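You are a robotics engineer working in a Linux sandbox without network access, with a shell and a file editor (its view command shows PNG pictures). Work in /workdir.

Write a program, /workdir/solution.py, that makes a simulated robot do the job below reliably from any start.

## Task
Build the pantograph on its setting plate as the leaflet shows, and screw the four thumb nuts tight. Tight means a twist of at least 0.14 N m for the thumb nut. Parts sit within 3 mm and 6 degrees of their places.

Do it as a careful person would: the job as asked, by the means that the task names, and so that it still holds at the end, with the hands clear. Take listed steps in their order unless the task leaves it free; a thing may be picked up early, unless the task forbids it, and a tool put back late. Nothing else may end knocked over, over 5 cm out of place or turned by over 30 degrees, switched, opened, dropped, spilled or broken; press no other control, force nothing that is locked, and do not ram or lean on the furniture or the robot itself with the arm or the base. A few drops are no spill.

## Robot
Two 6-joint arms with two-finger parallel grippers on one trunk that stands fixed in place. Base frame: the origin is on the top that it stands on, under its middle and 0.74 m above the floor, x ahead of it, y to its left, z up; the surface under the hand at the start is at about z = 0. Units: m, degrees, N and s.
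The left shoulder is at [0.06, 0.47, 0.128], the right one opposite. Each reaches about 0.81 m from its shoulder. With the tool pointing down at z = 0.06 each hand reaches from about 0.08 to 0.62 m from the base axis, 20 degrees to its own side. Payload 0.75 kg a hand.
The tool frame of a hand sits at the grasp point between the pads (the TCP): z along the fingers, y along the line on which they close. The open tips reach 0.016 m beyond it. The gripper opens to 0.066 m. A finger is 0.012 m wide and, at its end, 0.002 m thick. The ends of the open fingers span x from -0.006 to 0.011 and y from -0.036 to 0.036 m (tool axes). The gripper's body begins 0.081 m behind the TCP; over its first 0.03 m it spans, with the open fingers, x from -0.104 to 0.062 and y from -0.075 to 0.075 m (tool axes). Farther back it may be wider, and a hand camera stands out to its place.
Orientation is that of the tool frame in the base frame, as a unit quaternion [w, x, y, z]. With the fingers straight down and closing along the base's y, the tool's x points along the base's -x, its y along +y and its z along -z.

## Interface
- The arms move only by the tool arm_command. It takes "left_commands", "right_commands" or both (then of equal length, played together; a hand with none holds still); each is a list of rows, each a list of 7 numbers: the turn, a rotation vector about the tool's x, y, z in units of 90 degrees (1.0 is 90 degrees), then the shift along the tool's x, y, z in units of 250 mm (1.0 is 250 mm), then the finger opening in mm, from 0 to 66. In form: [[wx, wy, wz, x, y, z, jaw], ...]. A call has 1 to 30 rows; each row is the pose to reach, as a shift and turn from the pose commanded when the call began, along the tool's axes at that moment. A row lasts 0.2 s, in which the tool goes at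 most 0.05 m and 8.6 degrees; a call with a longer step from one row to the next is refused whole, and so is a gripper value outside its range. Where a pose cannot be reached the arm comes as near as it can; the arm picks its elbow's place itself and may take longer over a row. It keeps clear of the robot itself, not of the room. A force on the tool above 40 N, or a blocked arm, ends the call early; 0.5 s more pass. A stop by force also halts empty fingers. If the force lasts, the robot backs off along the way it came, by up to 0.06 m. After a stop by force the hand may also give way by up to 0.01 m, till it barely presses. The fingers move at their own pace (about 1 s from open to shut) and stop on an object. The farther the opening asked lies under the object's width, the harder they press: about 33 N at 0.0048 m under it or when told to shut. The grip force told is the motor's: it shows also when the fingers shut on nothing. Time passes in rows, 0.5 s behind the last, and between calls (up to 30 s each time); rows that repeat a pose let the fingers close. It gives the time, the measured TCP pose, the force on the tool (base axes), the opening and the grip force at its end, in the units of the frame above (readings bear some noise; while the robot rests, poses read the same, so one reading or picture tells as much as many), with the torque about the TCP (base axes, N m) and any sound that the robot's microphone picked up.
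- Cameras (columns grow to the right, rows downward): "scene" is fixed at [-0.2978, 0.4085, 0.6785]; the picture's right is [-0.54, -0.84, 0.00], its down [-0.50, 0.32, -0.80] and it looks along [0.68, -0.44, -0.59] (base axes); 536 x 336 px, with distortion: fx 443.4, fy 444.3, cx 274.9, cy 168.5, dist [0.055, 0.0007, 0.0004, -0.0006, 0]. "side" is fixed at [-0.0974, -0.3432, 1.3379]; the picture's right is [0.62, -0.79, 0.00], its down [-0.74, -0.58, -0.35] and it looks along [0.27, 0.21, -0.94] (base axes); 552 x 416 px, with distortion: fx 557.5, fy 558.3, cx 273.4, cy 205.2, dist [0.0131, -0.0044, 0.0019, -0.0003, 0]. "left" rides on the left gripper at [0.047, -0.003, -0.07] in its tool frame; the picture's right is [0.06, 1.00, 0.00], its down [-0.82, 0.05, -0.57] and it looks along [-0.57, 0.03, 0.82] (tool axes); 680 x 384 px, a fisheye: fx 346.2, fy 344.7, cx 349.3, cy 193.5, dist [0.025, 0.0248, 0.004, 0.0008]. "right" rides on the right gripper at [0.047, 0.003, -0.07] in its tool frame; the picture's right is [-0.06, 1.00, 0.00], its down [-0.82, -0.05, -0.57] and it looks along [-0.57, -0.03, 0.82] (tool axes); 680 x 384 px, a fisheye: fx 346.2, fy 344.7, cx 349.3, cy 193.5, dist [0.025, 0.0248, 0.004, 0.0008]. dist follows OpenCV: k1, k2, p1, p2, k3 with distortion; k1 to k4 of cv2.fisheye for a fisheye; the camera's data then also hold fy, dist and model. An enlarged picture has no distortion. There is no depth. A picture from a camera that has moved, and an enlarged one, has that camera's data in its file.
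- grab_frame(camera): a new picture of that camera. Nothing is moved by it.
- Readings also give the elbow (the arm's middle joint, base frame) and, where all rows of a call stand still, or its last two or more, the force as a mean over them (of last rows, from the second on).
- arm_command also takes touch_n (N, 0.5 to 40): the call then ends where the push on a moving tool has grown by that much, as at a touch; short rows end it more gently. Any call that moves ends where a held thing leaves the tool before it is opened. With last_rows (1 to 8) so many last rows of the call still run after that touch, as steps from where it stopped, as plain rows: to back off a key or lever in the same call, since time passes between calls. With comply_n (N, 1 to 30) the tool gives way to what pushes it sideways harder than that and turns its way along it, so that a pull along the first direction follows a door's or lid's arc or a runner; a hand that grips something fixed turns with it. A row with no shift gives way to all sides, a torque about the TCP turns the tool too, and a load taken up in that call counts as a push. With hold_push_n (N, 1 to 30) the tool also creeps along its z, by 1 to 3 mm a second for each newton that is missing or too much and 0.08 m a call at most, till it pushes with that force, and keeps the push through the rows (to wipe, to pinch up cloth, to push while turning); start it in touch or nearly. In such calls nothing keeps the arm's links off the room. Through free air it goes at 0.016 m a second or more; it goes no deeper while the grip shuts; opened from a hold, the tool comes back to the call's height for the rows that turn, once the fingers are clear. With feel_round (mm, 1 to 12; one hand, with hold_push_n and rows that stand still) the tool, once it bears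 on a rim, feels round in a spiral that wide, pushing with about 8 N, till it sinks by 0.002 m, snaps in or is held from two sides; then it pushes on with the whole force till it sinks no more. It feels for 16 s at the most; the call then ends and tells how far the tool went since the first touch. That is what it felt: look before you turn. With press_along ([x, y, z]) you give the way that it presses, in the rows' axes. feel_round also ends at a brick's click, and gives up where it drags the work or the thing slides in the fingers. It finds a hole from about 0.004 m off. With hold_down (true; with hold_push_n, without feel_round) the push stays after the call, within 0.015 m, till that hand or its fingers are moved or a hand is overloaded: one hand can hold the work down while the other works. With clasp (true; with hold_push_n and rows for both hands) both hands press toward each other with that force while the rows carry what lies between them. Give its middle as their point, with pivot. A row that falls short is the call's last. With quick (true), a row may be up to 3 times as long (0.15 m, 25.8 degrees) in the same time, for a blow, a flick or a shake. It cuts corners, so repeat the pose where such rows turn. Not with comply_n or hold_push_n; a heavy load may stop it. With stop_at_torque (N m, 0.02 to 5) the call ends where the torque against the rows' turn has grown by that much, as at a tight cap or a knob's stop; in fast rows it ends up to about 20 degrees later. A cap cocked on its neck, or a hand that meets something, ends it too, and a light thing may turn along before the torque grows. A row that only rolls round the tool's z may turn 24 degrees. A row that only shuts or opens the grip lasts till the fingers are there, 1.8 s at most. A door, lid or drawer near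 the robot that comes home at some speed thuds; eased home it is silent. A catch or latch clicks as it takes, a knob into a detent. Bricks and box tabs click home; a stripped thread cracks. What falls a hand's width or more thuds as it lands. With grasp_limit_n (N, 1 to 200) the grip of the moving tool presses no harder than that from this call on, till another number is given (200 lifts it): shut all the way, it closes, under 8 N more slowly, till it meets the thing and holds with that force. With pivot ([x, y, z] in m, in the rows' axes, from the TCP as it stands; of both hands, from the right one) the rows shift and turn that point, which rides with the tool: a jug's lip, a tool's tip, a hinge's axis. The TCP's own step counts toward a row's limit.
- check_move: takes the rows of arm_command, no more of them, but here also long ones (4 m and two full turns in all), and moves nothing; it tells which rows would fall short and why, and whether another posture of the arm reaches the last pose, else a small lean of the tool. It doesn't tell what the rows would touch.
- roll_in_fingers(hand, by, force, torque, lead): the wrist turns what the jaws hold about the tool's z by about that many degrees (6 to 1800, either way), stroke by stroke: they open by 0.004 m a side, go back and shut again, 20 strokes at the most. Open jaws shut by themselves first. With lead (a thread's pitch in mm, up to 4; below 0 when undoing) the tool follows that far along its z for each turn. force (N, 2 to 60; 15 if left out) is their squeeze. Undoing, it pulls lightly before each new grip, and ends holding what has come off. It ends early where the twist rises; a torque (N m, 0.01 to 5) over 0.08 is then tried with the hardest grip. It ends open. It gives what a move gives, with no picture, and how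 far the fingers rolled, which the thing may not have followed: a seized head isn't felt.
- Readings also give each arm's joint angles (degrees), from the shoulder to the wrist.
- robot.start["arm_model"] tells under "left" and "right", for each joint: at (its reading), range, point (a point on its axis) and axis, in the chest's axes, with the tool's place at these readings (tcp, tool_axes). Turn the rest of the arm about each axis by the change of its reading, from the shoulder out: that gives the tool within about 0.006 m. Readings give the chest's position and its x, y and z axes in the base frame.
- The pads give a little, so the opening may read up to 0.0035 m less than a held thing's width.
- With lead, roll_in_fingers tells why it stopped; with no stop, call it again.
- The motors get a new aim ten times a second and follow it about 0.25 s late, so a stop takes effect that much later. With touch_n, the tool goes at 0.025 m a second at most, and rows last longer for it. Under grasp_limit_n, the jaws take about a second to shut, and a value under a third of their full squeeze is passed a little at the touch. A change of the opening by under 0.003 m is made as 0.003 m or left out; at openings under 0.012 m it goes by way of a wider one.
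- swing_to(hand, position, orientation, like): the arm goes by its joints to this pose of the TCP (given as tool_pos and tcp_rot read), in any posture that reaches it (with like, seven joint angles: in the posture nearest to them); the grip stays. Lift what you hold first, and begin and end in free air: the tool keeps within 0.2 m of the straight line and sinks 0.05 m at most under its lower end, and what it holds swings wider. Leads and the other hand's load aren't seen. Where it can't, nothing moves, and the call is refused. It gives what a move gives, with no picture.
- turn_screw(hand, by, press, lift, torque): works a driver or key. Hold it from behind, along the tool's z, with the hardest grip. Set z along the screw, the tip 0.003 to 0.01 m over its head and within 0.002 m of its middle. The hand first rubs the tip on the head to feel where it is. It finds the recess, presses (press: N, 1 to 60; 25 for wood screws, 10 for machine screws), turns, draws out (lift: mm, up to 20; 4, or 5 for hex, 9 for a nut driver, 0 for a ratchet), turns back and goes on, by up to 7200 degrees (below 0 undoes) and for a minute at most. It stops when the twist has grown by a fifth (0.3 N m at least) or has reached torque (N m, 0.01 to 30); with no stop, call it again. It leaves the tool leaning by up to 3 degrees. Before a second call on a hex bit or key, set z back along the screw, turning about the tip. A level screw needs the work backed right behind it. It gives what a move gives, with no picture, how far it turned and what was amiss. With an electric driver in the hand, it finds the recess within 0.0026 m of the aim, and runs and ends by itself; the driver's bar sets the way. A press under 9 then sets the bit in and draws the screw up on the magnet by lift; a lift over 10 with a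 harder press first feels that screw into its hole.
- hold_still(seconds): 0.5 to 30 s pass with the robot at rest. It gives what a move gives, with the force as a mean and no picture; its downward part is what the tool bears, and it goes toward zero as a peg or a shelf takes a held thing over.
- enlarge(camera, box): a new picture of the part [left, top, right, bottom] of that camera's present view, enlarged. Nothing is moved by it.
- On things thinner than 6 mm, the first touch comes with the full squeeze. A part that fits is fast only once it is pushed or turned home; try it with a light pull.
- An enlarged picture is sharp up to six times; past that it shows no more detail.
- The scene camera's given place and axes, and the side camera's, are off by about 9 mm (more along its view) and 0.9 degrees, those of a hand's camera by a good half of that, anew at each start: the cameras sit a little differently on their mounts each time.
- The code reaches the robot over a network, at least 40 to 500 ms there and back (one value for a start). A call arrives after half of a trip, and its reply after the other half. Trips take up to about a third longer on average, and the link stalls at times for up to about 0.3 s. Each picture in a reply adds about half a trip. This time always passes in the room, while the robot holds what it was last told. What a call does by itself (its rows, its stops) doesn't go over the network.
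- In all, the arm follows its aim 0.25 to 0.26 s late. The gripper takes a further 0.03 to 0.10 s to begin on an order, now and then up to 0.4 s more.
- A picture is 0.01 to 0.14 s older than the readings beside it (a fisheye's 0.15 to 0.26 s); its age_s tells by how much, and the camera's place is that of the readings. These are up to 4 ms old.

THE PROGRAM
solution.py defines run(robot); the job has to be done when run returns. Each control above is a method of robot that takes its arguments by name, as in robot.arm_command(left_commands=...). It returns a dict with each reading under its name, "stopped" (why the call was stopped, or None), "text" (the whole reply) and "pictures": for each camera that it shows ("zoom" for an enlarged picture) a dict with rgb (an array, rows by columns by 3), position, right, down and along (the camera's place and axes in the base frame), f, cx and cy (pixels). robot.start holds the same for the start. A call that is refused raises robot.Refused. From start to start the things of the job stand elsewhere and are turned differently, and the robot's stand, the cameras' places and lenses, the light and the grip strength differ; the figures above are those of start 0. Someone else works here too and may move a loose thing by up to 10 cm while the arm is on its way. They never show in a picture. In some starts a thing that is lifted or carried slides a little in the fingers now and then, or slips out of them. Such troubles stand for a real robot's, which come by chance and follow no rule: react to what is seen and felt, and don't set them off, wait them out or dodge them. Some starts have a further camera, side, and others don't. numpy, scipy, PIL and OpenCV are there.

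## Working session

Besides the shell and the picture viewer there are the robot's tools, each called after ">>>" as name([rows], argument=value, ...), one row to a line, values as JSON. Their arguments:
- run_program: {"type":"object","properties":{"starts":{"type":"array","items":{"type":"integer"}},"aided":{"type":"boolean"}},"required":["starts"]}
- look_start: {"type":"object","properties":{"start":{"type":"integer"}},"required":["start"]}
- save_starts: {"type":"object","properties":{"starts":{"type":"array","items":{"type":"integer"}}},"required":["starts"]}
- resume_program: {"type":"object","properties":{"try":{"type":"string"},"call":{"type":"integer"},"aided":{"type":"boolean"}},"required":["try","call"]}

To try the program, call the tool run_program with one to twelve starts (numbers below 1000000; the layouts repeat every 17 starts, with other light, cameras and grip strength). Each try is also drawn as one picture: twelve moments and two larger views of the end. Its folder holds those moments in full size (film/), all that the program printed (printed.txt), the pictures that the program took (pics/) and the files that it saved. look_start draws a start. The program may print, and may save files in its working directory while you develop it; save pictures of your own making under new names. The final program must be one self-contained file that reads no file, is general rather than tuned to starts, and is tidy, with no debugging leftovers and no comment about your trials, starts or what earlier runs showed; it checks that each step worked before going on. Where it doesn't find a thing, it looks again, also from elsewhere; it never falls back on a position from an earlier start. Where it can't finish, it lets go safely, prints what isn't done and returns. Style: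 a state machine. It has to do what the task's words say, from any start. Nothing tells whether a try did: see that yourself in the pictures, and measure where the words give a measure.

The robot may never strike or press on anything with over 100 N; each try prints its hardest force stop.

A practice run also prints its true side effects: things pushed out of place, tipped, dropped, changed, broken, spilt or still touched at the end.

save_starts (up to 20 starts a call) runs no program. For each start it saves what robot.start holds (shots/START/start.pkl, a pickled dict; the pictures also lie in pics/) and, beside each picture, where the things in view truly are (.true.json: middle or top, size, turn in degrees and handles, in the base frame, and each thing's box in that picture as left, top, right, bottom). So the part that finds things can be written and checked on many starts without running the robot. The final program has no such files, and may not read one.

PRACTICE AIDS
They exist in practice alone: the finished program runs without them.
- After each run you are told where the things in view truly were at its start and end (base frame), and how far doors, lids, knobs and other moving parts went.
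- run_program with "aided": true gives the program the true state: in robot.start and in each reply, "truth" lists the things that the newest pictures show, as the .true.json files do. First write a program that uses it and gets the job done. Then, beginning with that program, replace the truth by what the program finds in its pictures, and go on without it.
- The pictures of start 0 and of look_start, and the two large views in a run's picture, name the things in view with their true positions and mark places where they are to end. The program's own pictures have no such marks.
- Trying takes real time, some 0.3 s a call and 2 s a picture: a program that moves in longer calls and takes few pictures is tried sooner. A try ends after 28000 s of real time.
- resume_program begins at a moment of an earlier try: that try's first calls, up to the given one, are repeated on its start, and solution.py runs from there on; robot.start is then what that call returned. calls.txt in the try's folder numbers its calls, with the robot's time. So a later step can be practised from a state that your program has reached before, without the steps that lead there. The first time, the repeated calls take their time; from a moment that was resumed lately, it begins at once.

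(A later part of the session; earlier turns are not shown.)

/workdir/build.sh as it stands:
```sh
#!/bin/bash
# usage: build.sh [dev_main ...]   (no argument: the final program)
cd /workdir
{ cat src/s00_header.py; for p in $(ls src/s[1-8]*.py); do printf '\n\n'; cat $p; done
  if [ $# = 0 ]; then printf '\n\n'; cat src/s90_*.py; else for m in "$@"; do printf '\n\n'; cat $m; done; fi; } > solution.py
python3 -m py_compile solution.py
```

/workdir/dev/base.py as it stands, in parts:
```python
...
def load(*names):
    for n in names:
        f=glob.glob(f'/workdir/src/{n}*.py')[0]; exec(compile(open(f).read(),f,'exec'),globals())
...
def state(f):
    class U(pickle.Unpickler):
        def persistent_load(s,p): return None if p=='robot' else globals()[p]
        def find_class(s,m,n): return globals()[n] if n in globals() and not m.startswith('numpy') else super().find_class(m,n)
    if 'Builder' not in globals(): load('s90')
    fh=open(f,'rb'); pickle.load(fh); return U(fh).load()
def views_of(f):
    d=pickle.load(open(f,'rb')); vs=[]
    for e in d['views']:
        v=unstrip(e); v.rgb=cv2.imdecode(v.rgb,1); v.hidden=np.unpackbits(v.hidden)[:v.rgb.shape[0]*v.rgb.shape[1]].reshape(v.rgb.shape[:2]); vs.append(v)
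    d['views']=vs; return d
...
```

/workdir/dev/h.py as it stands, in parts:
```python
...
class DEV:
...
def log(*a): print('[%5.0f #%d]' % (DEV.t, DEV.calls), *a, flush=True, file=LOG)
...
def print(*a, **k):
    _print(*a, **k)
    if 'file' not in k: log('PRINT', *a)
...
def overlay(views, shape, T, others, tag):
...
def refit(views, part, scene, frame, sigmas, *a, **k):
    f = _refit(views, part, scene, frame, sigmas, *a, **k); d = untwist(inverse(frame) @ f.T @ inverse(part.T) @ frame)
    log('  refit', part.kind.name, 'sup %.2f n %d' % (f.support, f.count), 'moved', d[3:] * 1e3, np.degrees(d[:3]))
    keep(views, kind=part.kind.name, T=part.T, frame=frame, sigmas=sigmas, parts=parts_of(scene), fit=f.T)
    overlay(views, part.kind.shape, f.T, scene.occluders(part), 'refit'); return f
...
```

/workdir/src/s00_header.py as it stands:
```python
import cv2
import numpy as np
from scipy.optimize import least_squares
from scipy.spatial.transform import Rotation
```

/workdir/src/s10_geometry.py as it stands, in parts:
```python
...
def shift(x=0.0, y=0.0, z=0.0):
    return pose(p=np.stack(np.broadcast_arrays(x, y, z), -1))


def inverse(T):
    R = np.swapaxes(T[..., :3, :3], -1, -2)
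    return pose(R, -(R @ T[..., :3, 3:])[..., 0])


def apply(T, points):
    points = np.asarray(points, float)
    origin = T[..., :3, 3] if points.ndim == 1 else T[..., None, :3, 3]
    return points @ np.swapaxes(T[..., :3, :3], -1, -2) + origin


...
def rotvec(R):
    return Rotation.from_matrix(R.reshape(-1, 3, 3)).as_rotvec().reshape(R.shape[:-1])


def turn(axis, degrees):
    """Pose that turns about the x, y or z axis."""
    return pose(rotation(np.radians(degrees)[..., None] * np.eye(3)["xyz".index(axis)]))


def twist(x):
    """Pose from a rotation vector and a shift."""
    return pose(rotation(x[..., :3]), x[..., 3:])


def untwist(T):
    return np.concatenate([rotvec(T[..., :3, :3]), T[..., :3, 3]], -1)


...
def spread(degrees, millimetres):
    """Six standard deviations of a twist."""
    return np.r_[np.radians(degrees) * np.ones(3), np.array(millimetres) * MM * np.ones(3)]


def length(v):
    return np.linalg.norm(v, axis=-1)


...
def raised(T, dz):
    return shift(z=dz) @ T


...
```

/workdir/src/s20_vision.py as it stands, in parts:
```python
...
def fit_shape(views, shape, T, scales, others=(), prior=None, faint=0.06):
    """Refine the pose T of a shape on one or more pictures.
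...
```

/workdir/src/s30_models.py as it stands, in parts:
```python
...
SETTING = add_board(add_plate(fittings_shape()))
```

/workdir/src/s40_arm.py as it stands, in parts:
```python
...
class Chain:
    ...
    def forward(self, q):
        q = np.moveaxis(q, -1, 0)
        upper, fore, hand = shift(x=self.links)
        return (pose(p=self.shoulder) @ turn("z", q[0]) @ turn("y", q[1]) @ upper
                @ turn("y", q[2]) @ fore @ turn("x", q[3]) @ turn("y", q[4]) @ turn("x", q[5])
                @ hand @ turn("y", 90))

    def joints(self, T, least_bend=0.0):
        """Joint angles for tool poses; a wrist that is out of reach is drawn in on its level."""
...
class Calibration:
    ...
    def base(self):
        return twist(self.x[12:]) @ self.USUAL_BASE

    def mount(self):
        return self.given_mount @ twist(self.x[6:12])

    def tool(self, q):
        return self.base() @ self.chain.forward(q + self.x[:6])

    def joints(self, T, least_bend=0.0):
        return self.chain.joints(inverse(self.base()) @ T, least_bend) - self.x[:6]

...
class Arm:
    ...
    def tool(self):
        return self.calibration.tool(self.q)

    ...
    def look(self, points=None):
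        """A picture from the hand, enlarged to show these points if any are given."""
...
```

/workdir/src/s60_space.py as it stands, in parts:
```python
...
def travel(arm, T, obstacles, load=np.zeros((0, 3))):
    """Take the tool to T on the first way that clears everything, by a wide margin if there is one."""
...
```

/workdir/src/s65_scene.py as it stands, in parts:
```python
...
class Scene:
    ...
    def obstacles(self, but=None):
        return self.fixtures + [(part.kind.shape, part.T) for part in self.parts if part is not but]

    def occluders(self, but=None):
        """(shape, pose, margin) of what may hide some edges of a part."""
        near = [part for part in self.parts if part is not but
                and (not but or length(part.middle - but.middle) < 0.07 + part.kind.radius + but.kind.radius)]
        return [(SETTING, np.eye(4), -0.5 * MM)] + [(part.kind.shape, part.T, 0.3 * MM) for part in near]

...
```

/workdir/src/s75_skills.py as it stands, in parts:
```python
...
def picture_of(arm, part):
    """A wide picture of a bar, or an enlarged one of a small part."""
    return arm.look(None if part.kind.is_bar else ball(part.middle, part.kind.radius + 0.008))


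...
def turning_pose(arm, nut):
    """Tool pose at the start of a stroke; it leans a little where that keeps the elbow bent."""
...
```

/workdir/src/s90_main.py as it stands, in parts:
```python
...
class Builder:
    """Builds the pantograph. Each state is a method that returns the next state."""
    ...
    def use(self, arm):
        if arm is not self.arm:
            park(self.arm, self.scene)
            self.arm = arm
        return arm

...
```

```bash
cd /workdir; ./lg 039_start10 200 | awk '/reach_nut nut B/{f=1} f' | head -12; ls runs/039_start10/pics | grep -E "^0?(55[01]|56[89]|57[012])"; cat > dev/a22.py <<'E'
exec(open('/workdir/dev/base.py').read())
b=state(glob.glob('runs/039_start10/state_0561*')[0]); a=b.arm
for x in b.arms: print(x.name,x.calibration.x[:6],np.degrees(x.calibration.x[6:9]),x.calibration.x[9:12]*1e3,len(x.calibration.sightings['plate']))
for n in (550,568,571):
    d=views_of(glob.glob(f'runs/039_start10/v{n:04d}*')[0]); print(n,d['views'][0].q)
c=a.calibration
for q,cam,w in c.sightings['plate']:
    e=untwist(inverse(cam)@c.tool(q)@c.mount()); print(q.round(0),np.degrees(e[:3]),e[3:]*1e3,'%.1f'%length(w@e))
E
python3 dev/a22.py; H=300 ./mont runs/039_start10/o0550* runs/039_start10/o0568* runs/039_start10/o0571* runs/039_start10/o0836*
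```

```text
[ 818 #545] reach_nut nut B right w 65.1
[ 834 #550] refit nut sup 0.83 n 93 moved [ 1.72 -7.62 -0.15] [ 0.38 -0.06 -0. ]
[ 836 #552] settle 0.1,-0.5,2.1 j2 17 rot [-0.22 -0.11 -0.18] F [1.6, -1.9, 2.9]
[ 838 #555] sink -0.6,0.5,7.0 -0.2,0.9,2.7 -0.5,1.0,-1.0 j2 21 rot [ 0.41 0.43 -0.06] F [-2.2, 2.1, -0.1]
[ 839 #556] turn_nut nut B left w 36.1
[ 849 #559] roll [0.1 1.3 4.8] -> [ 2.9 7.1 -1. ] by 263 MET w 21.6 21.4 g 22.3 Mz 0.01 0.04 
[ 851 #561] stroke (6.1) 5.8 | (5.8) 4.8 (-1.0) 0.5 [-0.5 1.2] lean 3.2 j2 22 screwed 0.59
[ 851 #561] turn_back nut B left w 36.1
[ 859 #568] refit nut sup 0.79 n 84 moved [-0.88 6.92 0.43] [-0.42 -0.08 0. ]
[ 859 #568] leave_nut nut B left w 36.1
[ 861 #569] reach_nut nut B left w 36.1
[ 862 #571] refit nut sup 0.81 n 93 moved [ 0.76 -4.27 -0.07] [ 0.45 -0.27 -0. ]
568_zoom.json
568_zoom.png
571_zoom.json
571_zoom.png
left [ 0.25  0.21 -0.41  3.39  3.98  3.36] [-0.   -0.06  0.42] [1.89 4.18 2.42] 24
right [ 0.05 -0.4   0.31  3.35  0.55  2.86] [-0.9   0.15 -0.07] [-3.01  0.73 14.37] 16
550 [ -51.87  -20.67    7.92   -3.37   95.96 -157.32]
568 [ -51.96  -24.46   21.98   -3.23   84.88 -157.36]
571 [ -51.78  -22.85   12.69   -3.32   93.26 -157.4 ]
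[-59. -42.  19. -15. 120. -65.] [-0.06 -0.05  0.05] [-1.13  0.67 -0.33] 4.1
[-73. -66.  81.   8.  68. -66.] [-0.18  0.15  0.03] [-0.06 -0.36  0.  ] 2.4
[-34. -92. 106. -20.  60.  52.] [-0.05  0.09 -0.1 ] [-0.47 -0.18 -0.31] 2.4
[-65. -54.  62.  17.  91. -11.] [-0.13  0.1   0.08] [-0.01 -0.6   0.24] 2.0
[-58. -52.  57.  11.  81.  91.] [0.12 0.14 0.  ] [-0.39  0.05  0.61] 3.0
[-50. -46.  50. -23.  92.  20.] [-0.01 -0.11  0.06] [-0.11 -0.31  0.04] 1.8
[ -55.  -55.   60.  -16.   74. -123.] [-0.06 -0.04 -0.06] [ 0.16 -0.4   0.04] 1.2
[-55. -41.  50.  -8.  87. -34.] [ 0.02  0.01 -0.03] [-0.15  0.14 -0.01] 0.8
[-28. -89.  95.  -3.  80.  -8.] [ 0.05  0.01 -0.21] [-0.04 -0.29 -0.38] 2.5
[ -16. -125.  126.  -11.   71.   26.] [ 0.12 -0.15 -0.31] [ 1.72  0.93 -0.42] 3.7
[ -9. -80.  86.  -3.  80.  13.] [-0.14 -0.18 -0.18] [ 0.51 -1.2  -0.57] 3.0
[-69. -66.  68.   8.  72. -50.] [-0.06  0.23  0.05] [-1.36 -0.12  0.05] 2.3
[-71. -66.  64.  -3.  86. -30.] [0.18 0.1  0.16] [-0.22  0.55 -0.04] 2.7
[-62. -59.  69.   8.  47. -26.] [-0.04 -0.01  0.01] [ 0.17 -0.39  0.43] 0.7
[-38. -53.  50.  -3.  90. -18.] [-0.17 -0.01 -0.14] [ 0.26 -1.09 -0.29] 2.1
[-59. -46.  51.  -6.  52.   3.] [0.11 0.04 0.06] [ 0.05 -0.1   0.31] 1.8
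[-67. -88.  96.  -3.  78.  14.] [-0.04  0.03  0.14] [ 0.24 -0.41 -0.34] 2.1
[-51. -43.  36. -17.  89.  68.] [-0.16 -0.18  0.25] [-0.17  0.19  0.16] 4.0
[-48. -45.  32.  -4.  99.  92.] [0.14 0.04 0.11] [-0.33  0.07 -0.57] 2.9
[-55. -35.  29. -31.  81.  65.] [-0.09 -0.12  0.05] [0.39 0.75 0.15] 3.2
[-56. -32.  26. -19.  66.  27.] [ 0.11 -0.21  0.  ] [0.29 0.65 0.92] 3.2
[-58. -87.  93.  -3.  79.  43.] [0.   0.27 0.17] [-1.4  -0.35  0.62] 2.3
[-34. -65.  67.  -4.  84. -73.] [ 0.17 -0.28 -0.18] [ 1.23  0.5  -0.14] 2.1
[-50. -92. 100.  -4.  79. -69.] [ 0.01  0.05 -0.07] [-0.09  0.68  0.49] 2.6
```

View /workdir/tmp/a.png

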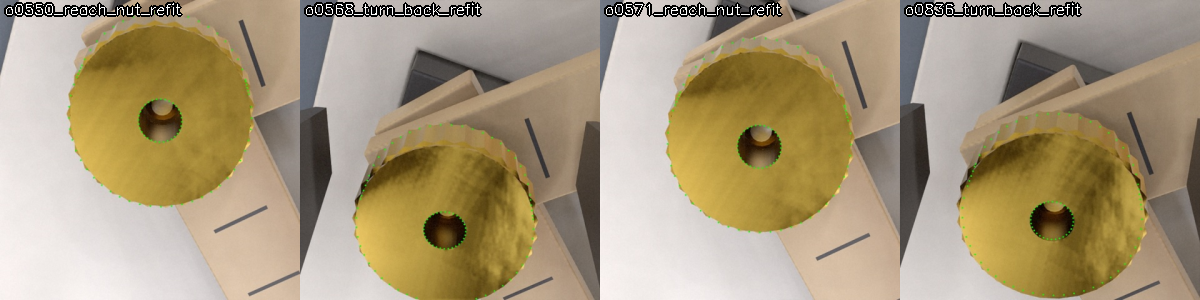

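```bash
cd /workdir; cat > dev/a22.py <<'E'
exec(open('/workdir/dev/base.py').read())
b=state(glob.glob('runs/039_start10/state_0561*')[0]); a=b.arm
for f in sorted(glob.glob('runs/039_start10/v0[5-8]*')):
    n=int(f.split('/')[-1][1:5]); j=glob.glob(f'runs/039_start10/pics/{n}_zoom.json')
    d=views_of(f); q=d['views'][0].q
    if n<540: continue
    s=''
    if j: j=json.load(open(j[0])); C=a.chain.forward(q)@a.calibration.given_mount; s=(np.array(j['position'])-C[:3,3])*1e3, j.get('age_s')
    print(n,q.round(1),(d['fit'][:3,3]*1e3).round(1),(a.calibration.tool(q)[:3,3]*1e3).round(1),s)
E
python3 dev/a22.py | head -20; for s in 4 5; do ./lg 039_start$s 200 | awk '/reach_nut nut B/{f=1} f' | grep -E "refit" | head -3; done;  ./lg 038 200 | grep refit | head -3
```

```text
545 [ 53.2 -42.8  46.7  -2.5  72.1  -5.8] [83.4  0.1 29.3] [-13.1 906.2  97.2] 
550 [ -51.9  -20.7    7.9   -3.4   96.  -157.3] [85.1 -7.5 28.6] [83.2 -2.8 80.7] 
568 [ -52.   -24.5   22.    -3.2   84.9 -157.4] [84.2 -0.6 28.6] [84.4 -4.8 46.3] (array([-260.37, -266.14,   20.84]), 0.211)
571 [ -51.8  -22.8   12.7   -3.3   93.3 -157.4] [85.  -4.9 28.1] [83.2 -1.2 78.2] (array([-199.3 , -297.51,  -47.44]), 0.214)
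595 [ -51.7  -25.1   23.1   -3.2   84.4 -157.4] [83.9 -1.4 28.2] [85.4 -2.3 46.6] 
598 [ -51.7  -21.3    9.8   -3.4   95.  -157.5] [84.9 -6.7 28.1] [83.4 -1.4 77.1] 
618 [ -52.   -24.2   22.3   -3.1   84.5 -157.8] [84.  -1.3 28.2] [84.6 -4.9 42.3] 
621 [ -51.7  -22.8   12.    -3.2   94.  -157.8] [84.6 -5.4 28.1] [83.1  0.  81.1] 
639 [ -51.7  -24.9   22.6   -3.2   84.9 -157.3] [83.6 -0.5 28.5] [85.3 -1.7 47. ] 
642 [ -51.9  -23.    13.    -3.1   93.3 -157.4] [84.3 -5.1 28.1] [82.4 -0.5 77.7] 
683 [ -51.8  -24.7   22.    -3.1   85.4 -157.4] [84.1 -0.5 28. ] [84.4 -2.3 48.1] 
686 [ -51.7  -23.    13.    -3.2   93.4 -157.3] [85.4 -5.3 27.6] [83.2  0.3 78. ] 
705 [ -51.9  -24.7   21.7   -3.2   85.4 -157.7] [84.5 -1.6 27.8] [84.8 -3.8 49.9] 
708 [ -51.7  -22.3   11.    -3.4   94.2 -157.3] [84.8 -6.7 27.4] [84.2 -1.3 81.8] 
732 [ -51.7  -24.5   21.9   -3.1   84.6 -157.8] [84.3 -1.3 27.9] [87.1 -3.9 46.8] 
735 [ -51.8  -22.5   12.6   -3.2   93.6 -157.4] [85.  -5.8 27.6] [82.5 -0.6 75.5] 
756 [ -51.8  -24.9   22.1   -3.5   84.9 -157.3] [83.7 -0.3 27.9] [84.8 -4.5 50.3] 
759 [ -51.6  -23.1   13.3   -3.2   93.2 -157.4] [84.6 -5.4 27.4] [84.3  1.4 77.6] 
781 [ -51.9  -23.5   19.9   -3.6   86.7 -157. ] [84.6 -1.8 27.3] [83.9 -4.3 46.6] 
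784 [ -51.8  -23.8   14.2   -3.1   92.4 -157.4] [84.9 -4.2 27. ] [83.1 -0.4 79.5] 
[ 710 #483] refit nut sup 0.79 n 93 moved [-0.49 0.66 0.12] [-0.21 0.14 -0. ]
[ 739 #506] refit nut sup 0.87 n 93 moved [-0.23 0.16 0.21] [-0. -0.12 -0. ]
[ 759 #520] refit nut sup 0.84 n 93 moved [ 0.39 -0.61 0.2 ] [ 0.09 -0.1 -0. ]
[ 893 #476] refit nut sup 0.73 n 93 moved [-0.62 0.13 0.1 ] [-0.07 0.23 -0. ]
[ 933 #500] refit nut sup 0.84 n 93 moved [0.53 0.16 0.32] [ 0.16 -0. -0. ]
[ 957 #512] refit nut sup 0.83 n 93 moved [ 0.12 -0.18 0.11] [-0.08 0.2 -0. ]
[ 839 #546] refit nut sup 0.80 n 93 moved [ 0.01 -0.21 0.08] [-0.01 0.19 -0. ]
[ 869 #567] refit nut sup 0.84 n 93 moved [0.06 0.21 0.08] [-0.09 0.15 0. ]
[ 878 #577] refit nut sup 0.76 n 93 moved [-0.34 -0.4 0.21] [-0.07 0.28 0. ]
```

```bash
cd /workdir; ls runs/039_start10/pics | wc -l; ls runs/039_start10/pics | grep json | sed 's/.json//' | tr '\n' ' ' | cut -c1-600; echo; cat runs/039_start10/pics/568_zoom.json | tr -d '\n ' | cut -c1-500; echo; sed -n '547,551p;566,572p' runs/039_start10/calls.txt | tr '\n' ';'
```

```text
372
000_left 000_right 000_scene 000_side 006_right 009_right 013_right 015_right 019_right 022_right 026_right 030_right 031_zoom 037_left 040_left 044_left 046_left 050_left 053_left 057_left 061_left 062_zoom 064_left 067_left 069_left 073_left 080_right 082_right 085_right 086_zoom 090_zoom 092_zoom 1008_zoom 1011_zoom 1034_zoom 1037_zoom 1053_zoom 1056_zoom 105_zoom 106_right 1076_zoom 1079_zoom 1099_zoom 1102_zoom 1139_zoom 1148_zoom 1160_zoom 1179_zoom 1182_zoom 118_right 1204_zoom 1207_zoom 121_right 124_right 125_zoom 128_zoom 132_zoom 144_zoom 145_right 153_zoom 154_right 168_right 171_r

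{"position":[0.1756,-0.3142,0.1658],"right":[-0.597,0.8005,-0.0541],"down":[0.6242,0.5057,0.5956],"along":[0.5041,0.3218,-0.8015],"f":1526.6,"cx":348.7,"cy":918.6,"age_s":0.211}

547 826.2 s arm_command;548 830.0 s arm_command;549 833.6 s arm_command;550 833.7 s enlarge;551 835.0 s swing_to;566 858.4 s swing_to;567 859.3 s swing_to;568 859.4 s enlarge;569 861.0 s arm_command;570 862.1 s arm_command;571 862.2 s enlarge;572 863.3 s swing_to;
```

```bash
cd /workdir; cat > dev/a22.py <<'E'
exec(open('/workdir/dev/base.py').read())
b=state(glob.glob('runs/039_start10/state_0561*')[0]); a=b.arm
J=[json.load(open(f)) for f in glob.glob('runs/039_start10/pics/*zoom.json')]
for f in sorted(glob.glob('runs/039_start10/v0[5-8]*')):
    n=int(f.split('/')[-1][1:5])
    if n<548: continue
    d=views_of(f); v=d['views'][0]; q=v.q;  C=a.chain.forward(q)@a.calibration.given_mount
    j=min(J,key=lambda j:abs(j['cx']-v.c[0])+abs(j['cy']-v.c[1])+abs(j['f']-v.f[0])+length(j['position']-C[:3,3])); R=np.array([j[k] for k in ('right','down','along')]).T
    print(n,q.round(1),(d['fit'][:3,3]*1e3).round(1),((np.array(j['position'])-C[:3,3])*1e3).round(1),np.degrees(rotvec(R@C[:3,:3].T)),v.f[0],v.c,v.size)
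E
python3 dev/a22.py | head -8
```

```text
550 [ -51.9  -20.7    7.9   -3.4   96.  -157.3] [85.1 -7.5 28.6] [ 0.  -0.  -0.5] [-0.04  0.19 -0.06] 1916.9 [389.1 799.8] [680 680]
568 [ -52.   -24.5   22.    -3.2   84.9 -157.4] [84.2 -0.6 28.6] [-0.3  0.4  0.1] [-0.1   0.17 -0.03] 1463.5 [378.5 600.1] [680 680]
571 [ -51.8  -22.8   12.7   -3.3   93.3 -157.4] [85.  -4.9 28.1] [ 0.  -0.4 -0.2] [0.   0.24 0.05] 1902.5 [389.2 826.1] [680 680]
595 [ -51.7  -25.1   23.1   -3.2   84.4 -157.4] [83.9 -1.4 28.2] [-0.4  0.2 -0.6] [-0.01  0.24  0.  ] 1487.8 [362.4 598.8] [680 680]
598 [ -51.7  -21.3    9.8   -3.4   95.  -157.5] [84.9 -6.7 28.1] [-0.2 -0.2 -0.1] [ 0.01  0.12 -0.04] 1883.7 [382.8 824.6] [680 680]
618 [ -52.   -24.2   22.3   -3.1   84.5 -157.8] [84.  -1.3 28.2] [-0.4 -0.  -0.6] [0.04 0.26 0.01] 1433.2 [379.5 554.3] [680 680]
621 [ -51.7  -22.8   12.    -3.2   94.  -157.8] [84.6 -5.4 28.1] [-0.4 -0.1 -0.2] [ 0.03  0.21 -0.02] 1883.7 [376.9 863.3] [680 680]
639 [ -51.7  -24.9   22.6   -3.2   84.9 -157.3] [83.6 -0.5 28.5] [-0.1  0.1  0. ] [-0.    0.19  0.08] 1474.8 [348.4 612.6] [680 680]
```

```bash
cd /workdir; cp dev/x.py dev/skip.py; cat > dev/x.py <<'E'
def test(b):
    a = b.use(b.arms[0]); a.jaw = .05; nut = b.part; T0 = nut.T.copy(); tp = turning_pose(a, nut)
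    for dz, roll, back in ((.035, 0, 0), (.02, 0, 0), (.008, 0, 0), (.035, 0, 0), (.035, 0, .03), (.035, 150, 0), (.015, 150, 0)):
        travel(a, shift(-back, back) @ raised(tp, dz) @ turn('z', roll), b.scene.obstacles(nut))
        w = a.look(); f = fit_shape([w], SETTING, np.eye(4), (24, 16, 12, 8, 6, 4, 3, 2, 2), b.scene.occluders()[1:], (np.eye(4), w.pose, spread(3, 10)))
        e = untwist(inverse(w.pose) @ inverse(f.T) @ w.pose)
        log('POSE', dz, roll, a.q, 'read', DEV.last.get('left_joint angles'), 'sup %.2f' % f.support, 'cam err', np.degrees(e[:3]), e[3:] * 1e3, 'at nut', (apply(f.T, T0[:3, 3]) - T0[:3, 3]) * 1e3)
        overlay([w], SETTING, f.T, [], 'plate')
        for v in (w, picture_of(a, nut)): refit([v], nut, b.scene, nut.T, spread((1, 1, 0.1), (3, 3, 0.3)))
Builder.test = test; DEV.first = 'test'
E
./build.sh src/s90_main.py dev/h.py dev/x.py
```

```text
(no output)
```

>>> resume_program(try="039_start10", call=545)

```text
start 10: the program ran to its end; ended at 852 s after 25 calls; force stops 0; side effects: none; picture: runs/040_start10/film.png
truly, at the start (base frame, m): long bar middle [0.373, 0.336, 0.035], turned -5.0 degrees; short bar middle [0.365, 0.241, 0.035], turned -5.0 degrees; pencil bar middle [0.434, 0.275, 0.041], turned -5.0 degrees; short bar middle [0.378, 0.384, 0.035], turned -5.0 degrees; joint post middle [0.249, -0.425, 0.011], turned 10.0 degrees; joint post middle [0.252, -0.188, 0.028], turned -133.0 degrees; joint post middle [0.428, -0.402, 0.028], turned 95.0 degrees; joint post middle [0.453, -0.356, 0.028], turned -25.0 degrees; thumb nut middle [0.133, -0.3, 0.006], turned 21.0 degrees; thumb nut middle [0.217, -0.289, 0.015], turned 75.0 degrees; thumb nut middle [0.171, -0.142,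 0.01], turned -63.0 degrees; thumb nut middle [0.183, -0.2, 0.015], turned 153.0 degrees; setting plate middle [0.343, 0.007, 0.026], turned -95.0 degrees; pantograph board middle [0.343, 0.007, 0.016], turned -95.0 degrees; pantograph leaflet middle [0.61, -0.005, 0.133], turned -94.0 degrees
truly, at the end (base frame, m): long bar middle [0.35, 0.082, 0.035], turned -47.0 degrees; short bar middle [0.298, -0.027, 0.035], turned -47.0 degrees; pencil bar middle [0.337, -0.068, 0.05], turned -143.0 degrees; short bar middle [0.305, 0.049, 0.042], turned -143.0 degrees; joint post middle [0.337, -0.067, 0.034], turned 84.0 degrees; joint post middle [0.426, 0.0, 0.034], turned -93.0 degrees; joint post middle [0.35, 0.082, 0.034], turned 175.0 degrees; joint post middle [0.26, 0.015, 0.034], turned -5.0 degrees; thumb nut middle [0.133, -0.3, 0.006], turned 21.0 degrees; thumb nut middle [0.426, 0.0, 0.056], turned 42.0 degrees; thumb nut middle [0.171, -0.142, 0.01], turned -63.0 degrees; thumb nut middle [0.337, -0.067, 0.056], turned 135.0 degrees; setting plate middle [0.343, 0.008, 0.026], turned -95.0 degrees; pantograph board middle [0.343, 0.007, 0.016], turned -95.0 degrees; pantograph leaflet middle [0.61, -0.005, 0.133], turned -94.0 degrees
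Not done: nut B, nut D, nut A
```

```bash
cd /workdir; ./lg "" 250
```

```text
[ 818 #545] restored /workdir/runs/039_start10/state_0545_reach_nut.pkl key (0, 0.2)
[ 818 #545] test nut B right w 65.1
[ 834 #550] POSE 0.035 0 [ -51.83 -18.67 3.9 -3.34 98.22 -157.4 ] read None sup 0.83 cam err [-1.15 0.18 -1.05] [ 2.65 0.54 -1.82] at nut [ 3.04 -1.1 -2.64]
[ 834 #551] refit nut sup 0.71 n 93 moved [-8.05 -5.47 -0.15] [-0.07 -0.04 0. ]
[ 834 #551] refit nut sup 0.86 n 86 moved [-7.68 -4.96 -0.06] [-0. -0.31 0. ]
[ 836 #553] POSE 0.02 0 [ -51.49 -24.87 20.94 -3.37 87.73 -157.59] read None sup 0.94 cam err [-0.03 0.1 -0.11] [0.53 0.99 1.35] at nut [ 1.17 -1.3 0.59]
[ 836 #554] refit nut sup 0.74 n 93 moved [-0.82 -1.25 0.15] [ 0.32 -0.27 0. ]
[ 836 #554] refit nut sup 0.68 n 93 moved [-0.79 -1.01 0.22] [ 0.31 -0.41 0. ]
[ 838 #556] POSE 0.008 0 [ -51.72 -26.12 22.4 -3.32 86.45 -157.52] read None sup 0.94 cam err [-0.12 0.2 -0.12] [0.04 0.79 1.47] at nut [ 0.89 -1.46 0.76]
[ 838 #557] refit nut sup 0.75 n 93 moved [-0.93 -1.03 0.1 ] [ 0.23 -0.28 -0. ]
[ 838 #557] refit nut sup 0.70 n 93 moved [-0.85 -0.71 0.21] [ 0.35 -0.46 0. ]
[ 839 #559] POSE 0.035 0 [ -51.88 -25. 14.14 -3.38 93.23 -157.2 ] read None sup 0.94 cam err [ 0.05 0.31 -0.58] [-0.53 4.91 1.54] at nut [ 1.4 -4.72 -1.24]
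[ 839 #560] refit nut sup 0.76 n 93 moved [-4.66 -2.76 -0.05] [ 0.15 -0.1 0. ]
[ 839 #560] refit nut sup 0.82 n 93 moved [-4.65 -2.51 -0.03] [ 0.03 -0.22 -0. ]
[ 842 #562] POSE 0.035 0 [ -51.78 -38.92 43.4 -3.24 79.23 -157.47] read None sup 0.82 cam err [-0.99 -0.42 -0.1 ] [ 3.26 -5.51 -3.9 ] at nut [ 0.69 5.3 -0.55]
[ 842 #563] refit nut sup 0.84 n 49 moved [-0.35 -0.18 -0.03] [-0.15 0.01 -0. ]
[ 842 #563] refit nut sup 0.74 n 58 moved [-0.26 -0.01 0.07] [ 0.13 -0.16 0. ]
[ 850 #566] POSE 0.035 150 [-51.75 -24.84 14.28 -3.37 93.23 -7.62] read None sup 0.98 cam err [-0.23 0.45 -0.49] [ 1.23 -2.59 -2.76] at nut [ 1.19 -3.56 -0.75]
[ 850 #567] refit nut sup 0.80 n 93 moved [-3.77 -2.03 -0.08] [ 0.28 -0.12 0. ]
[ 850 #567] refit nut sup 0.85 n 93 moved [-3.71 -2.39 -0.07] [ 0.43 -0.31 -0. ]
[ 852 #569] POSE 0.015 150 [-51.59 -24.64 20.43 -3.28 87.88 -7.15] read None sup 0.87 cam err [-0.54 0.2 -0.11] [-1.76 1.12 -2.47] at nut [ 0.71 1.29 -3.08]
[ 852 #570] refit nut sup 0.42 n 93 moved [-0.14 0.18 -0.08] [-0.2 0.12 -0. ]
[ 852 #570] refit nut sup 0.63 n 86 moved [-1.6 -2.92 0.2 ] [-0.24 0.12 0. ]
[ 852 #570] PRINT Not done: nut B, nut D, nut A
[ 852 #570] end; cpu 4
```

```bash
cd /workdir; cat > dev/x.py <<'E'
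def test(b):
    a = b.use(b.arms[0]); a.jaw = .05; nut = b.part; nut.T = shift(*nut.T[:3, 3]); tp = turning_pose(a, nut)
    log(a.chain.links, a.chain.shoulder, a.chain.zeros, b.arms[1].chain.links, b.arms[1].chain.zeros)
    for dz, roll, back in ((.035, 0, .02), (.035, 0, .01), (.035, 0, .006), (.035, 0, .003), (.035, 0, 0), (.035, 0, -.003), (.035, 0, .006), (.008, 0, 0), (.07, 0, .005), (.07, 0, .015)):
        travel(a, shift(-back, back) @ raised(tp, dz) @ turn('z', roll), b.scene.obstacles(nut)); L = DEV.last
        qr = (np.delete(L['left_joint angles'], 2) - a.chain.zeros) * a.chain.signs
        log('POSE', dz, back, a.q, 'read-q', qr - a.q, 'aim', a.chain.joints(a.aim)[1:3], 'F', L['left_contact_force'], 'tool', a.tool[:3, 3] * 1e3)
        refit([picture_of(a, nut)], nut, b.scene, nut.T, spread((1, 1, 0.1), (4, 4, 3)))
Builder.test = test; DEV.first = 'test'
E
./build.sh src/s90_main.py dev/h.py dev/x.py
```

```text
(no output)
```

>>> resume_program(try="039_start10", call=545)

```text
start 10: the program ran to its end; ended at 848 s after 23 calls; force stops 0; side effects: none; picture: runs/041_start10/film.png
truly, at the start (base frame, m): long bar middle [0.373, 0.336, 0.035], turned -5.0 degrees; short bar middle [0.365, 0.241, 0.035], turned -5.0 degrees; pencil bar middle [0.434, 0.275, 0.041], turned -5.0 degrees; short bar middle [0.378, 0.384, 0.035], turned -5.0 degrees; joint post middle [0.249, -0.425, 0.011], turned 10.0 degrees; joint post middle [0.252, -0.188, 0.028], turned -133.0 degrees; joint post middle [0.428, -0.402, 0.028], turned 95.0 degrees; joint post middle [0.453, -0.356, 0.028], turned -25.0 degrees; thumb nut middle [0.133, -0.3, 0.006], turned 21.0 degrees; thumb nut middle [0.217, -0.289, 0.015], turned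 75.0 degrees; thumb nut middle [0.171, -0.142, 0.01], turned -63.0 degrees; thumb nut middle [0.183, -0.2, 0.015], turned 153.0 degrees; setting plate middle [0.343, 0.007, 0.026], turned -95.0 degrees; pantograph board middle [0.343, 0.007, 0.016], turned -95.0 degrees; pantograph leaflet middle [0.61, -0.005, 0.133], turned -94.0 degrees
truly, at the end (base frame, m): long bar middle [0.35, 0.082, 0.035], turned -47.0 degrees; short bar middle [0.298, -0.027, 0.035], turned -47.0 degrees; pencil bar middle [0.337, -0.068, 0.05], turned -143.0 degrees; short bar middle [0.305, 0.049, 0.042], turned -143.0 degrees; joint post middle [0.337, -0.067, 0.034], turned 84.0 degrees; joint post middle [0.426, 0.0, 0.034], turned -93.0 degrees; joint post middle [0.35, 0.082, 0.034], turned 175.0 degrees; joint post middle [0.26, 0.015, 0.034], turned -5.0 degrees; thumb nut middle [0.133, -0.3, 0.006], turned 21.0 degrees; thumb nut middle [0.426, 0.0, 0.056], turned 42.0 degrees; thumb nut middle [0.171, -0.142, 0.01], turned -63.0 degrees; thumb nut middle [0.337, -0.067, 0.056], turned 135.0 degrees; setting plate middle [0.343, 0.008, 0.026], turned -95.0 degrees; pantograph board middle [0.343, 0.007, 0.016], turned -95.0 degrees; pantograph leaflet middle [0.61, -0.005, 0.133], turned -94.0 degrees
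Not done: nut B, nut D, nut A
```

```bash
cd /workdir; ./lg "" 250
```

```text
[ 818 #545] restored /workdir/runs/039_start10/state_0545_reach_nut.pkl key (0, 0.2)
[ 818 #545] test nut B right w 65.1
[ 826 #547] [0.31 0.3 0.2 ] [0.06 0.47 0.13] [-0.02 78.78 11.22 0.04 0.02 -0.05] [0.31 0.3 0.2 ] [-0.01 78.78 11.22 0.04 0.02 -0.05]
[ 834 #549] POSE 0.035 0.02 [ -51.95 -35.03 35.4 -3.3 83.2 -157.38] read-q [ 0.03 -0.05 0.08 -0.06 -0.12 0.03] aim [-36.6 36.15] F [-9.2, 12.0, -1.7] tool [63.26 18.43 80.25]
[ 834 #550] refit nut sup 0.85 n 93 moved [-0.13 -0.23 0.6 ] [ 0.03 -0.27 0. ]
[ 835 #551] POSE 0.035 0.01 [ -51.89 -30.15 26.6 -3.36 87.34 -157.31] read-q [-0.02 -0.03 -0.02 -0. -0.07 0.06] aim [-31.59 26.85] F [-12.1, 15.1, -3.0] tool [71.89 9.37 78.71]
[ 835 #552] refit nut sup 0.80 n 93 moved [ 0.17 -0.37 0.68] [ 0.07 -0.2 -0. ]
[ 836 #553] POSE 0.035 0.006 [ -51.78 -27.74 22.09 -3.37 89.45 -157.32] read-q [-0.04 -0.14 0.19 0. -0.17 -0.03] aim [-29.08 22.09] F [-12.7, 14.6, -2.6] tool [76.26 6.24 78.38]
[ 836 #554] refit nut sup 0.80 n 93 moved [ 0.52 -0.96 0.81] [ 0.15 -0.03 0. ]
[ 838 #555] POSE 0.035 0.003 [ -51.65 -24.9 16.42 -3.35 92.16 -157.44] read-q [-0.07 0.12 -0.34 -0.01 0.12 -0.01] aim [-26.8 17.72] F [-12.0, 14.5, -2.9] tool [80.78 3.32 79.42]
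[ 838 #556] refit nut sup 0.83 n 93 moved [ 1.05 -3.83 0.01] [-0.05 0.04 -0. ]
[ 839 #557] POSE 0.035 0 [ -51.72 -21.7 10.19 -3.38 95.2 -157.28] read-q [ 0.01 -0.38 0.69 -0.09 -0.42 0.03] aim [-22.96 9.77] F [-10.3, 12.3, -2.4] tool [82.77 -0.1 79.38]
[ 839 #558] refit nut sup 0.84 n 93 moved [ 1.48 -5.84 -1.11] [-0.13 0.17 -0. ]
[ 841 #559] POSE 0.035 -0.003 [ -51.66 -21.69 10.66 -3.11 94.18 -157.39] read-q [-0.05 0.01 -0.08 0.05 -0.01 0.04] aim [-24.05 10.22] F [6.9, -8.1, -0.3] tool [85.51 -0.8 76.91]
[ 841 #560] refit nut sup 0.82 n 93 moved [ 1.58 -6.64 -0.33] [-0.25 -0.04 -0. ]
[ 843 #561] POSE 0.035 0.006 [ -51.54 -27.17 21.9 -3.03 89.15 -157.62] read-q [ 0.02 -0.01 0.08 0.07 -0.07 -0.03] aim [-28.42 21.48] F [16.0, -19.1, 2.3] tool [79.77 7.71 73.66]
[ 843 #562] refit nut sup 0.82 n 93 moved [ 0.58 -1.37 1.27] [-0.1 -0.16 -0. ]
[ 844 #563] POSE 0.008 0 [ -51.7 -25.88 21.08 -3.57 87.12 -157.49] read-q [-0.01 -0.2 0.4 0. -0.34 0.04] aim [-25.96 21.67] F [-3.1, 5.1, 1.1] tool [83.05 -1.1 65.37]
[ 844 #564] refit nut sup 0.84 n 93 moved [ 0.66 -1.64 1.41] [-0.3 0.02 0. ]
[ 846 #565] POSE 0.07 0.005 [ -51.9 -26.06 13.49 -3.58 96.56 -157.31] read-q [-0.01 -0.12 0.29 0.01 -0.18 -0.04] aim [-27.3 13.07] F [0.8, -1.0, -5.0] tool [ 73.18 6.75 106.06]
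[ 846 #566] refit nut sup 0.80 n 93 moved [ 1.16 -4.62 -0.2 ] [ 0.31 -0.11 0. ]
[ 848 #567] POSE 0.07 0.015 [ -51.8 -32.48 21.48 -2.99 93.34 -157.66] read-q [-0.01 -0.1 0.1 -0.17 -0.06 0.11] aim [-33.7 21.06] F [15.0, -18.5, 4.3] tool [ 69.27 15.61 128.27]
[ 848 #568] refit nut sup 0.86 n 93 moved [ 0.89 -0.98 1.53] [ 0.14 0.08 -0. ]
[ 848 #568] PRINT Not done: nut B, nut D, nut A
[ 848 #568] end; cpu 3
```

```bash
cd /workdir; cat > dev/a23.py <<'E'
exec(open('/workdir/dev/base.py').read())
for d in sorted(glob.glob('runs/03[29]_*')):
    b=state(sorted(glob.glob(d+'/state_*'))[-1])
    for a in b.arms:
        c=a.calibration; st={k:[np.array(col) for col in zip(*rows)] for k,rows in c.sightings.items()}
        def model(x,q):
            T=c.chain.forward(q+x[:6]); T[...,:3,3]=c.chain.forward(q+x[:6]+np.r_[0,0,0,x[18:20],0])[...,:3,3]
            return twist(x[12:18])@c.USUAL_BASE@T
        def res(x,raw=False):
            M=c.given_mount@twist(x[6:12]); t=[x/D]
            for k,(q,cam,w) in st.items():
                e=untwist(inverse(cam)@(model(x,q)@M if k=='plate' else M)); t.append((w@e[...,None]).ravel())
            return np.concatenate(t)
        o=[]
        for s in (1e-4,5):
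            D=np.r_[c.DOUBT,s,s]; r=least_squares(res,np.r_[c.x,0,0],x_scale=D); o.append((2*r.cost,r.x))
        x=o[1][1]; print(d[5:],a.name[0],len(c.sightings['plate']),'chi %.0f -> %.0f'%(o[0][0],o[1][0]),x[:6].round(1),'extra',x[18:].round(1),'mount',(o[0][1][9:12]*1e3).round(0),(x[9:12]*1e3).round(0),'base',(apply(inverse(twist(o[0][1][12:18])@c.USUAL_BASE),[0,0,0])*1e3).round(0),(apply(inverse(twist(x[12:18])@c.USUAL_BASE),[0,0,0])*1e3).round(0))
E
python3 dev/a23.py
```

```text
032_start1 l 15 chi 78 -> 76 [ 0.2  0.1 -0.5  3.2  1.   2.8] extra [ 0.1 -0.1] mount [ 3. -2.  7.] [ 3. -3.  7.] base [361. -25.  21.] [361. -25.  21.]
032_start1 r 12 chi 53 -> 47 [ 0.1 -0.4  0.2  2.4  0.4  0.9] extra [-0.1 -0.3] mount [ 2. -3.  2.] [ 2. -4.  2.] base [342. -28.  21.] [342. -27.  21.]
032_start2 l 10 chi 44 -> 43 [ 0.   0.2 -0.2  0.8  2.3 -2.2] extra [-0.1 -0.1] mount [3. 0. 3.] [3. 0. 3.] base [333.  18.  21.] [333.  18.  21.]
032_start2 r 13 chi 58 -> 52 [-0.  -0.2  0.4  1.4 -0.1 -0.9] extra [0.2 0. ] mount [1. 2. 3.] [0. 2. 3.] base [333.  19.  21.] [332.  20.  21.]
032_start3 l 10 chi 45 -> 43 [ 0.1 -0.4  0.8  0.4 -1.1 -1.8] extra [ 0.1 -0.1] mount [-3.  1. 11.] [-3.  1. 11.] base [340. -13.  21.] [341. -13.  21.]
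032_start3 r 11 chi 54 -> 44 [-0.  -0.1  0.2 -1.7 -0.4 -3.1] extra [ 0.2 -0.3] mount [ 0.  4. -7.] [ 0.  4. -7.] base [344. -18.  21.] [344. -16.  21.]
032_start4 l 10 chi 53 -> 53 [-0.1 -0.1  0.2  2.3 -1.4 -5.4] extra [ 0. -0.] mount [ 0. -3.  4.] [ 0. -3.  4.] base [356.  30.  21.] [356.  30.  21.]
032_start4 r 12 chi 47 -> 41 [-0.  -0.   0.  -0.  -0.6  0.6] extra [ 0.2 -0.2] mount [-1.  2.  1.] [-1.  2.  1.] base [349.  25.  21.] [349.  26.  21.]
039_start10 l 24 chi 181 -> 180 [ 0.3  0.2 -0.4  3.4  4.   3.4] extra [-0.1  0. ] mount [2. 4. 2.] [2. 4. 2.] base [343.  16.  22.] [344.  16.  22.]
039_start10 r 16 chi 93 -> 82 [-0.  -0.4  0.3  3.4  0.6  2.8] extra [-0.1 -0.3] mount [-3.  1. 14.] [-3.  1. 14.] base [330.  15.  21.] [331.  15.  21.]
039_start13 l 11 chi 55 -> 52 [-0.1  0.5 -0.8  2.4 -1.   1.6] extra [-0.2 -0.1] mount [-3.  6. -0.] [-3.  6. -0.] base [360. -20.  21.] [360. -20.  21.]
039_start13 r 18 chi 80 -> 75 [ 0.1 -0.1  0.1 -0.5  1.1 -2.4] extra [ 0.1 -0.2] mount [ 2.  1. -5.] [ 2.  1. -5.] base [345. -25.  21.] [345. -25.  21.]
039_start4 l 10 chi 35 -> 35 [-0.  -0.1  0.2  2.3 -1.5 -5.4] extra [-0.  -0.1] mount [ 0. -3.  4.] [ 0. -3.  4.] base [356.  29.  21.] [356.  29.  21.]
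039_start4 r 10 chi 30 -> 27 [-0.  -0.  -0.  -0.  -0.6  0.6] extra [ 0.1 -0.2] mount [-1.  2.  1.] [-1.  2.  1.] base [349.  25.  21.] [349.  26.  21.]
039_start5 l 10 chi 66 -> 65 [ 0.2  0.1  0.2  0.9 -0.6  0.2] extra [-0.1 -0.1] mount [-1.  2.  5.] [-1.  2.  5.] base [332.  38.  21.] [332.  38.  21.]
039_start5 r 11 chi 72 -> 62 [-0.2 -0.2 -0.1 -1.5  0.3 -0.4] extra [ 0.  -0.4] mount [  3.   4. -12.] [  3.   4. -11.] base [333.  31.  21.] [334.  32.  21.]
```

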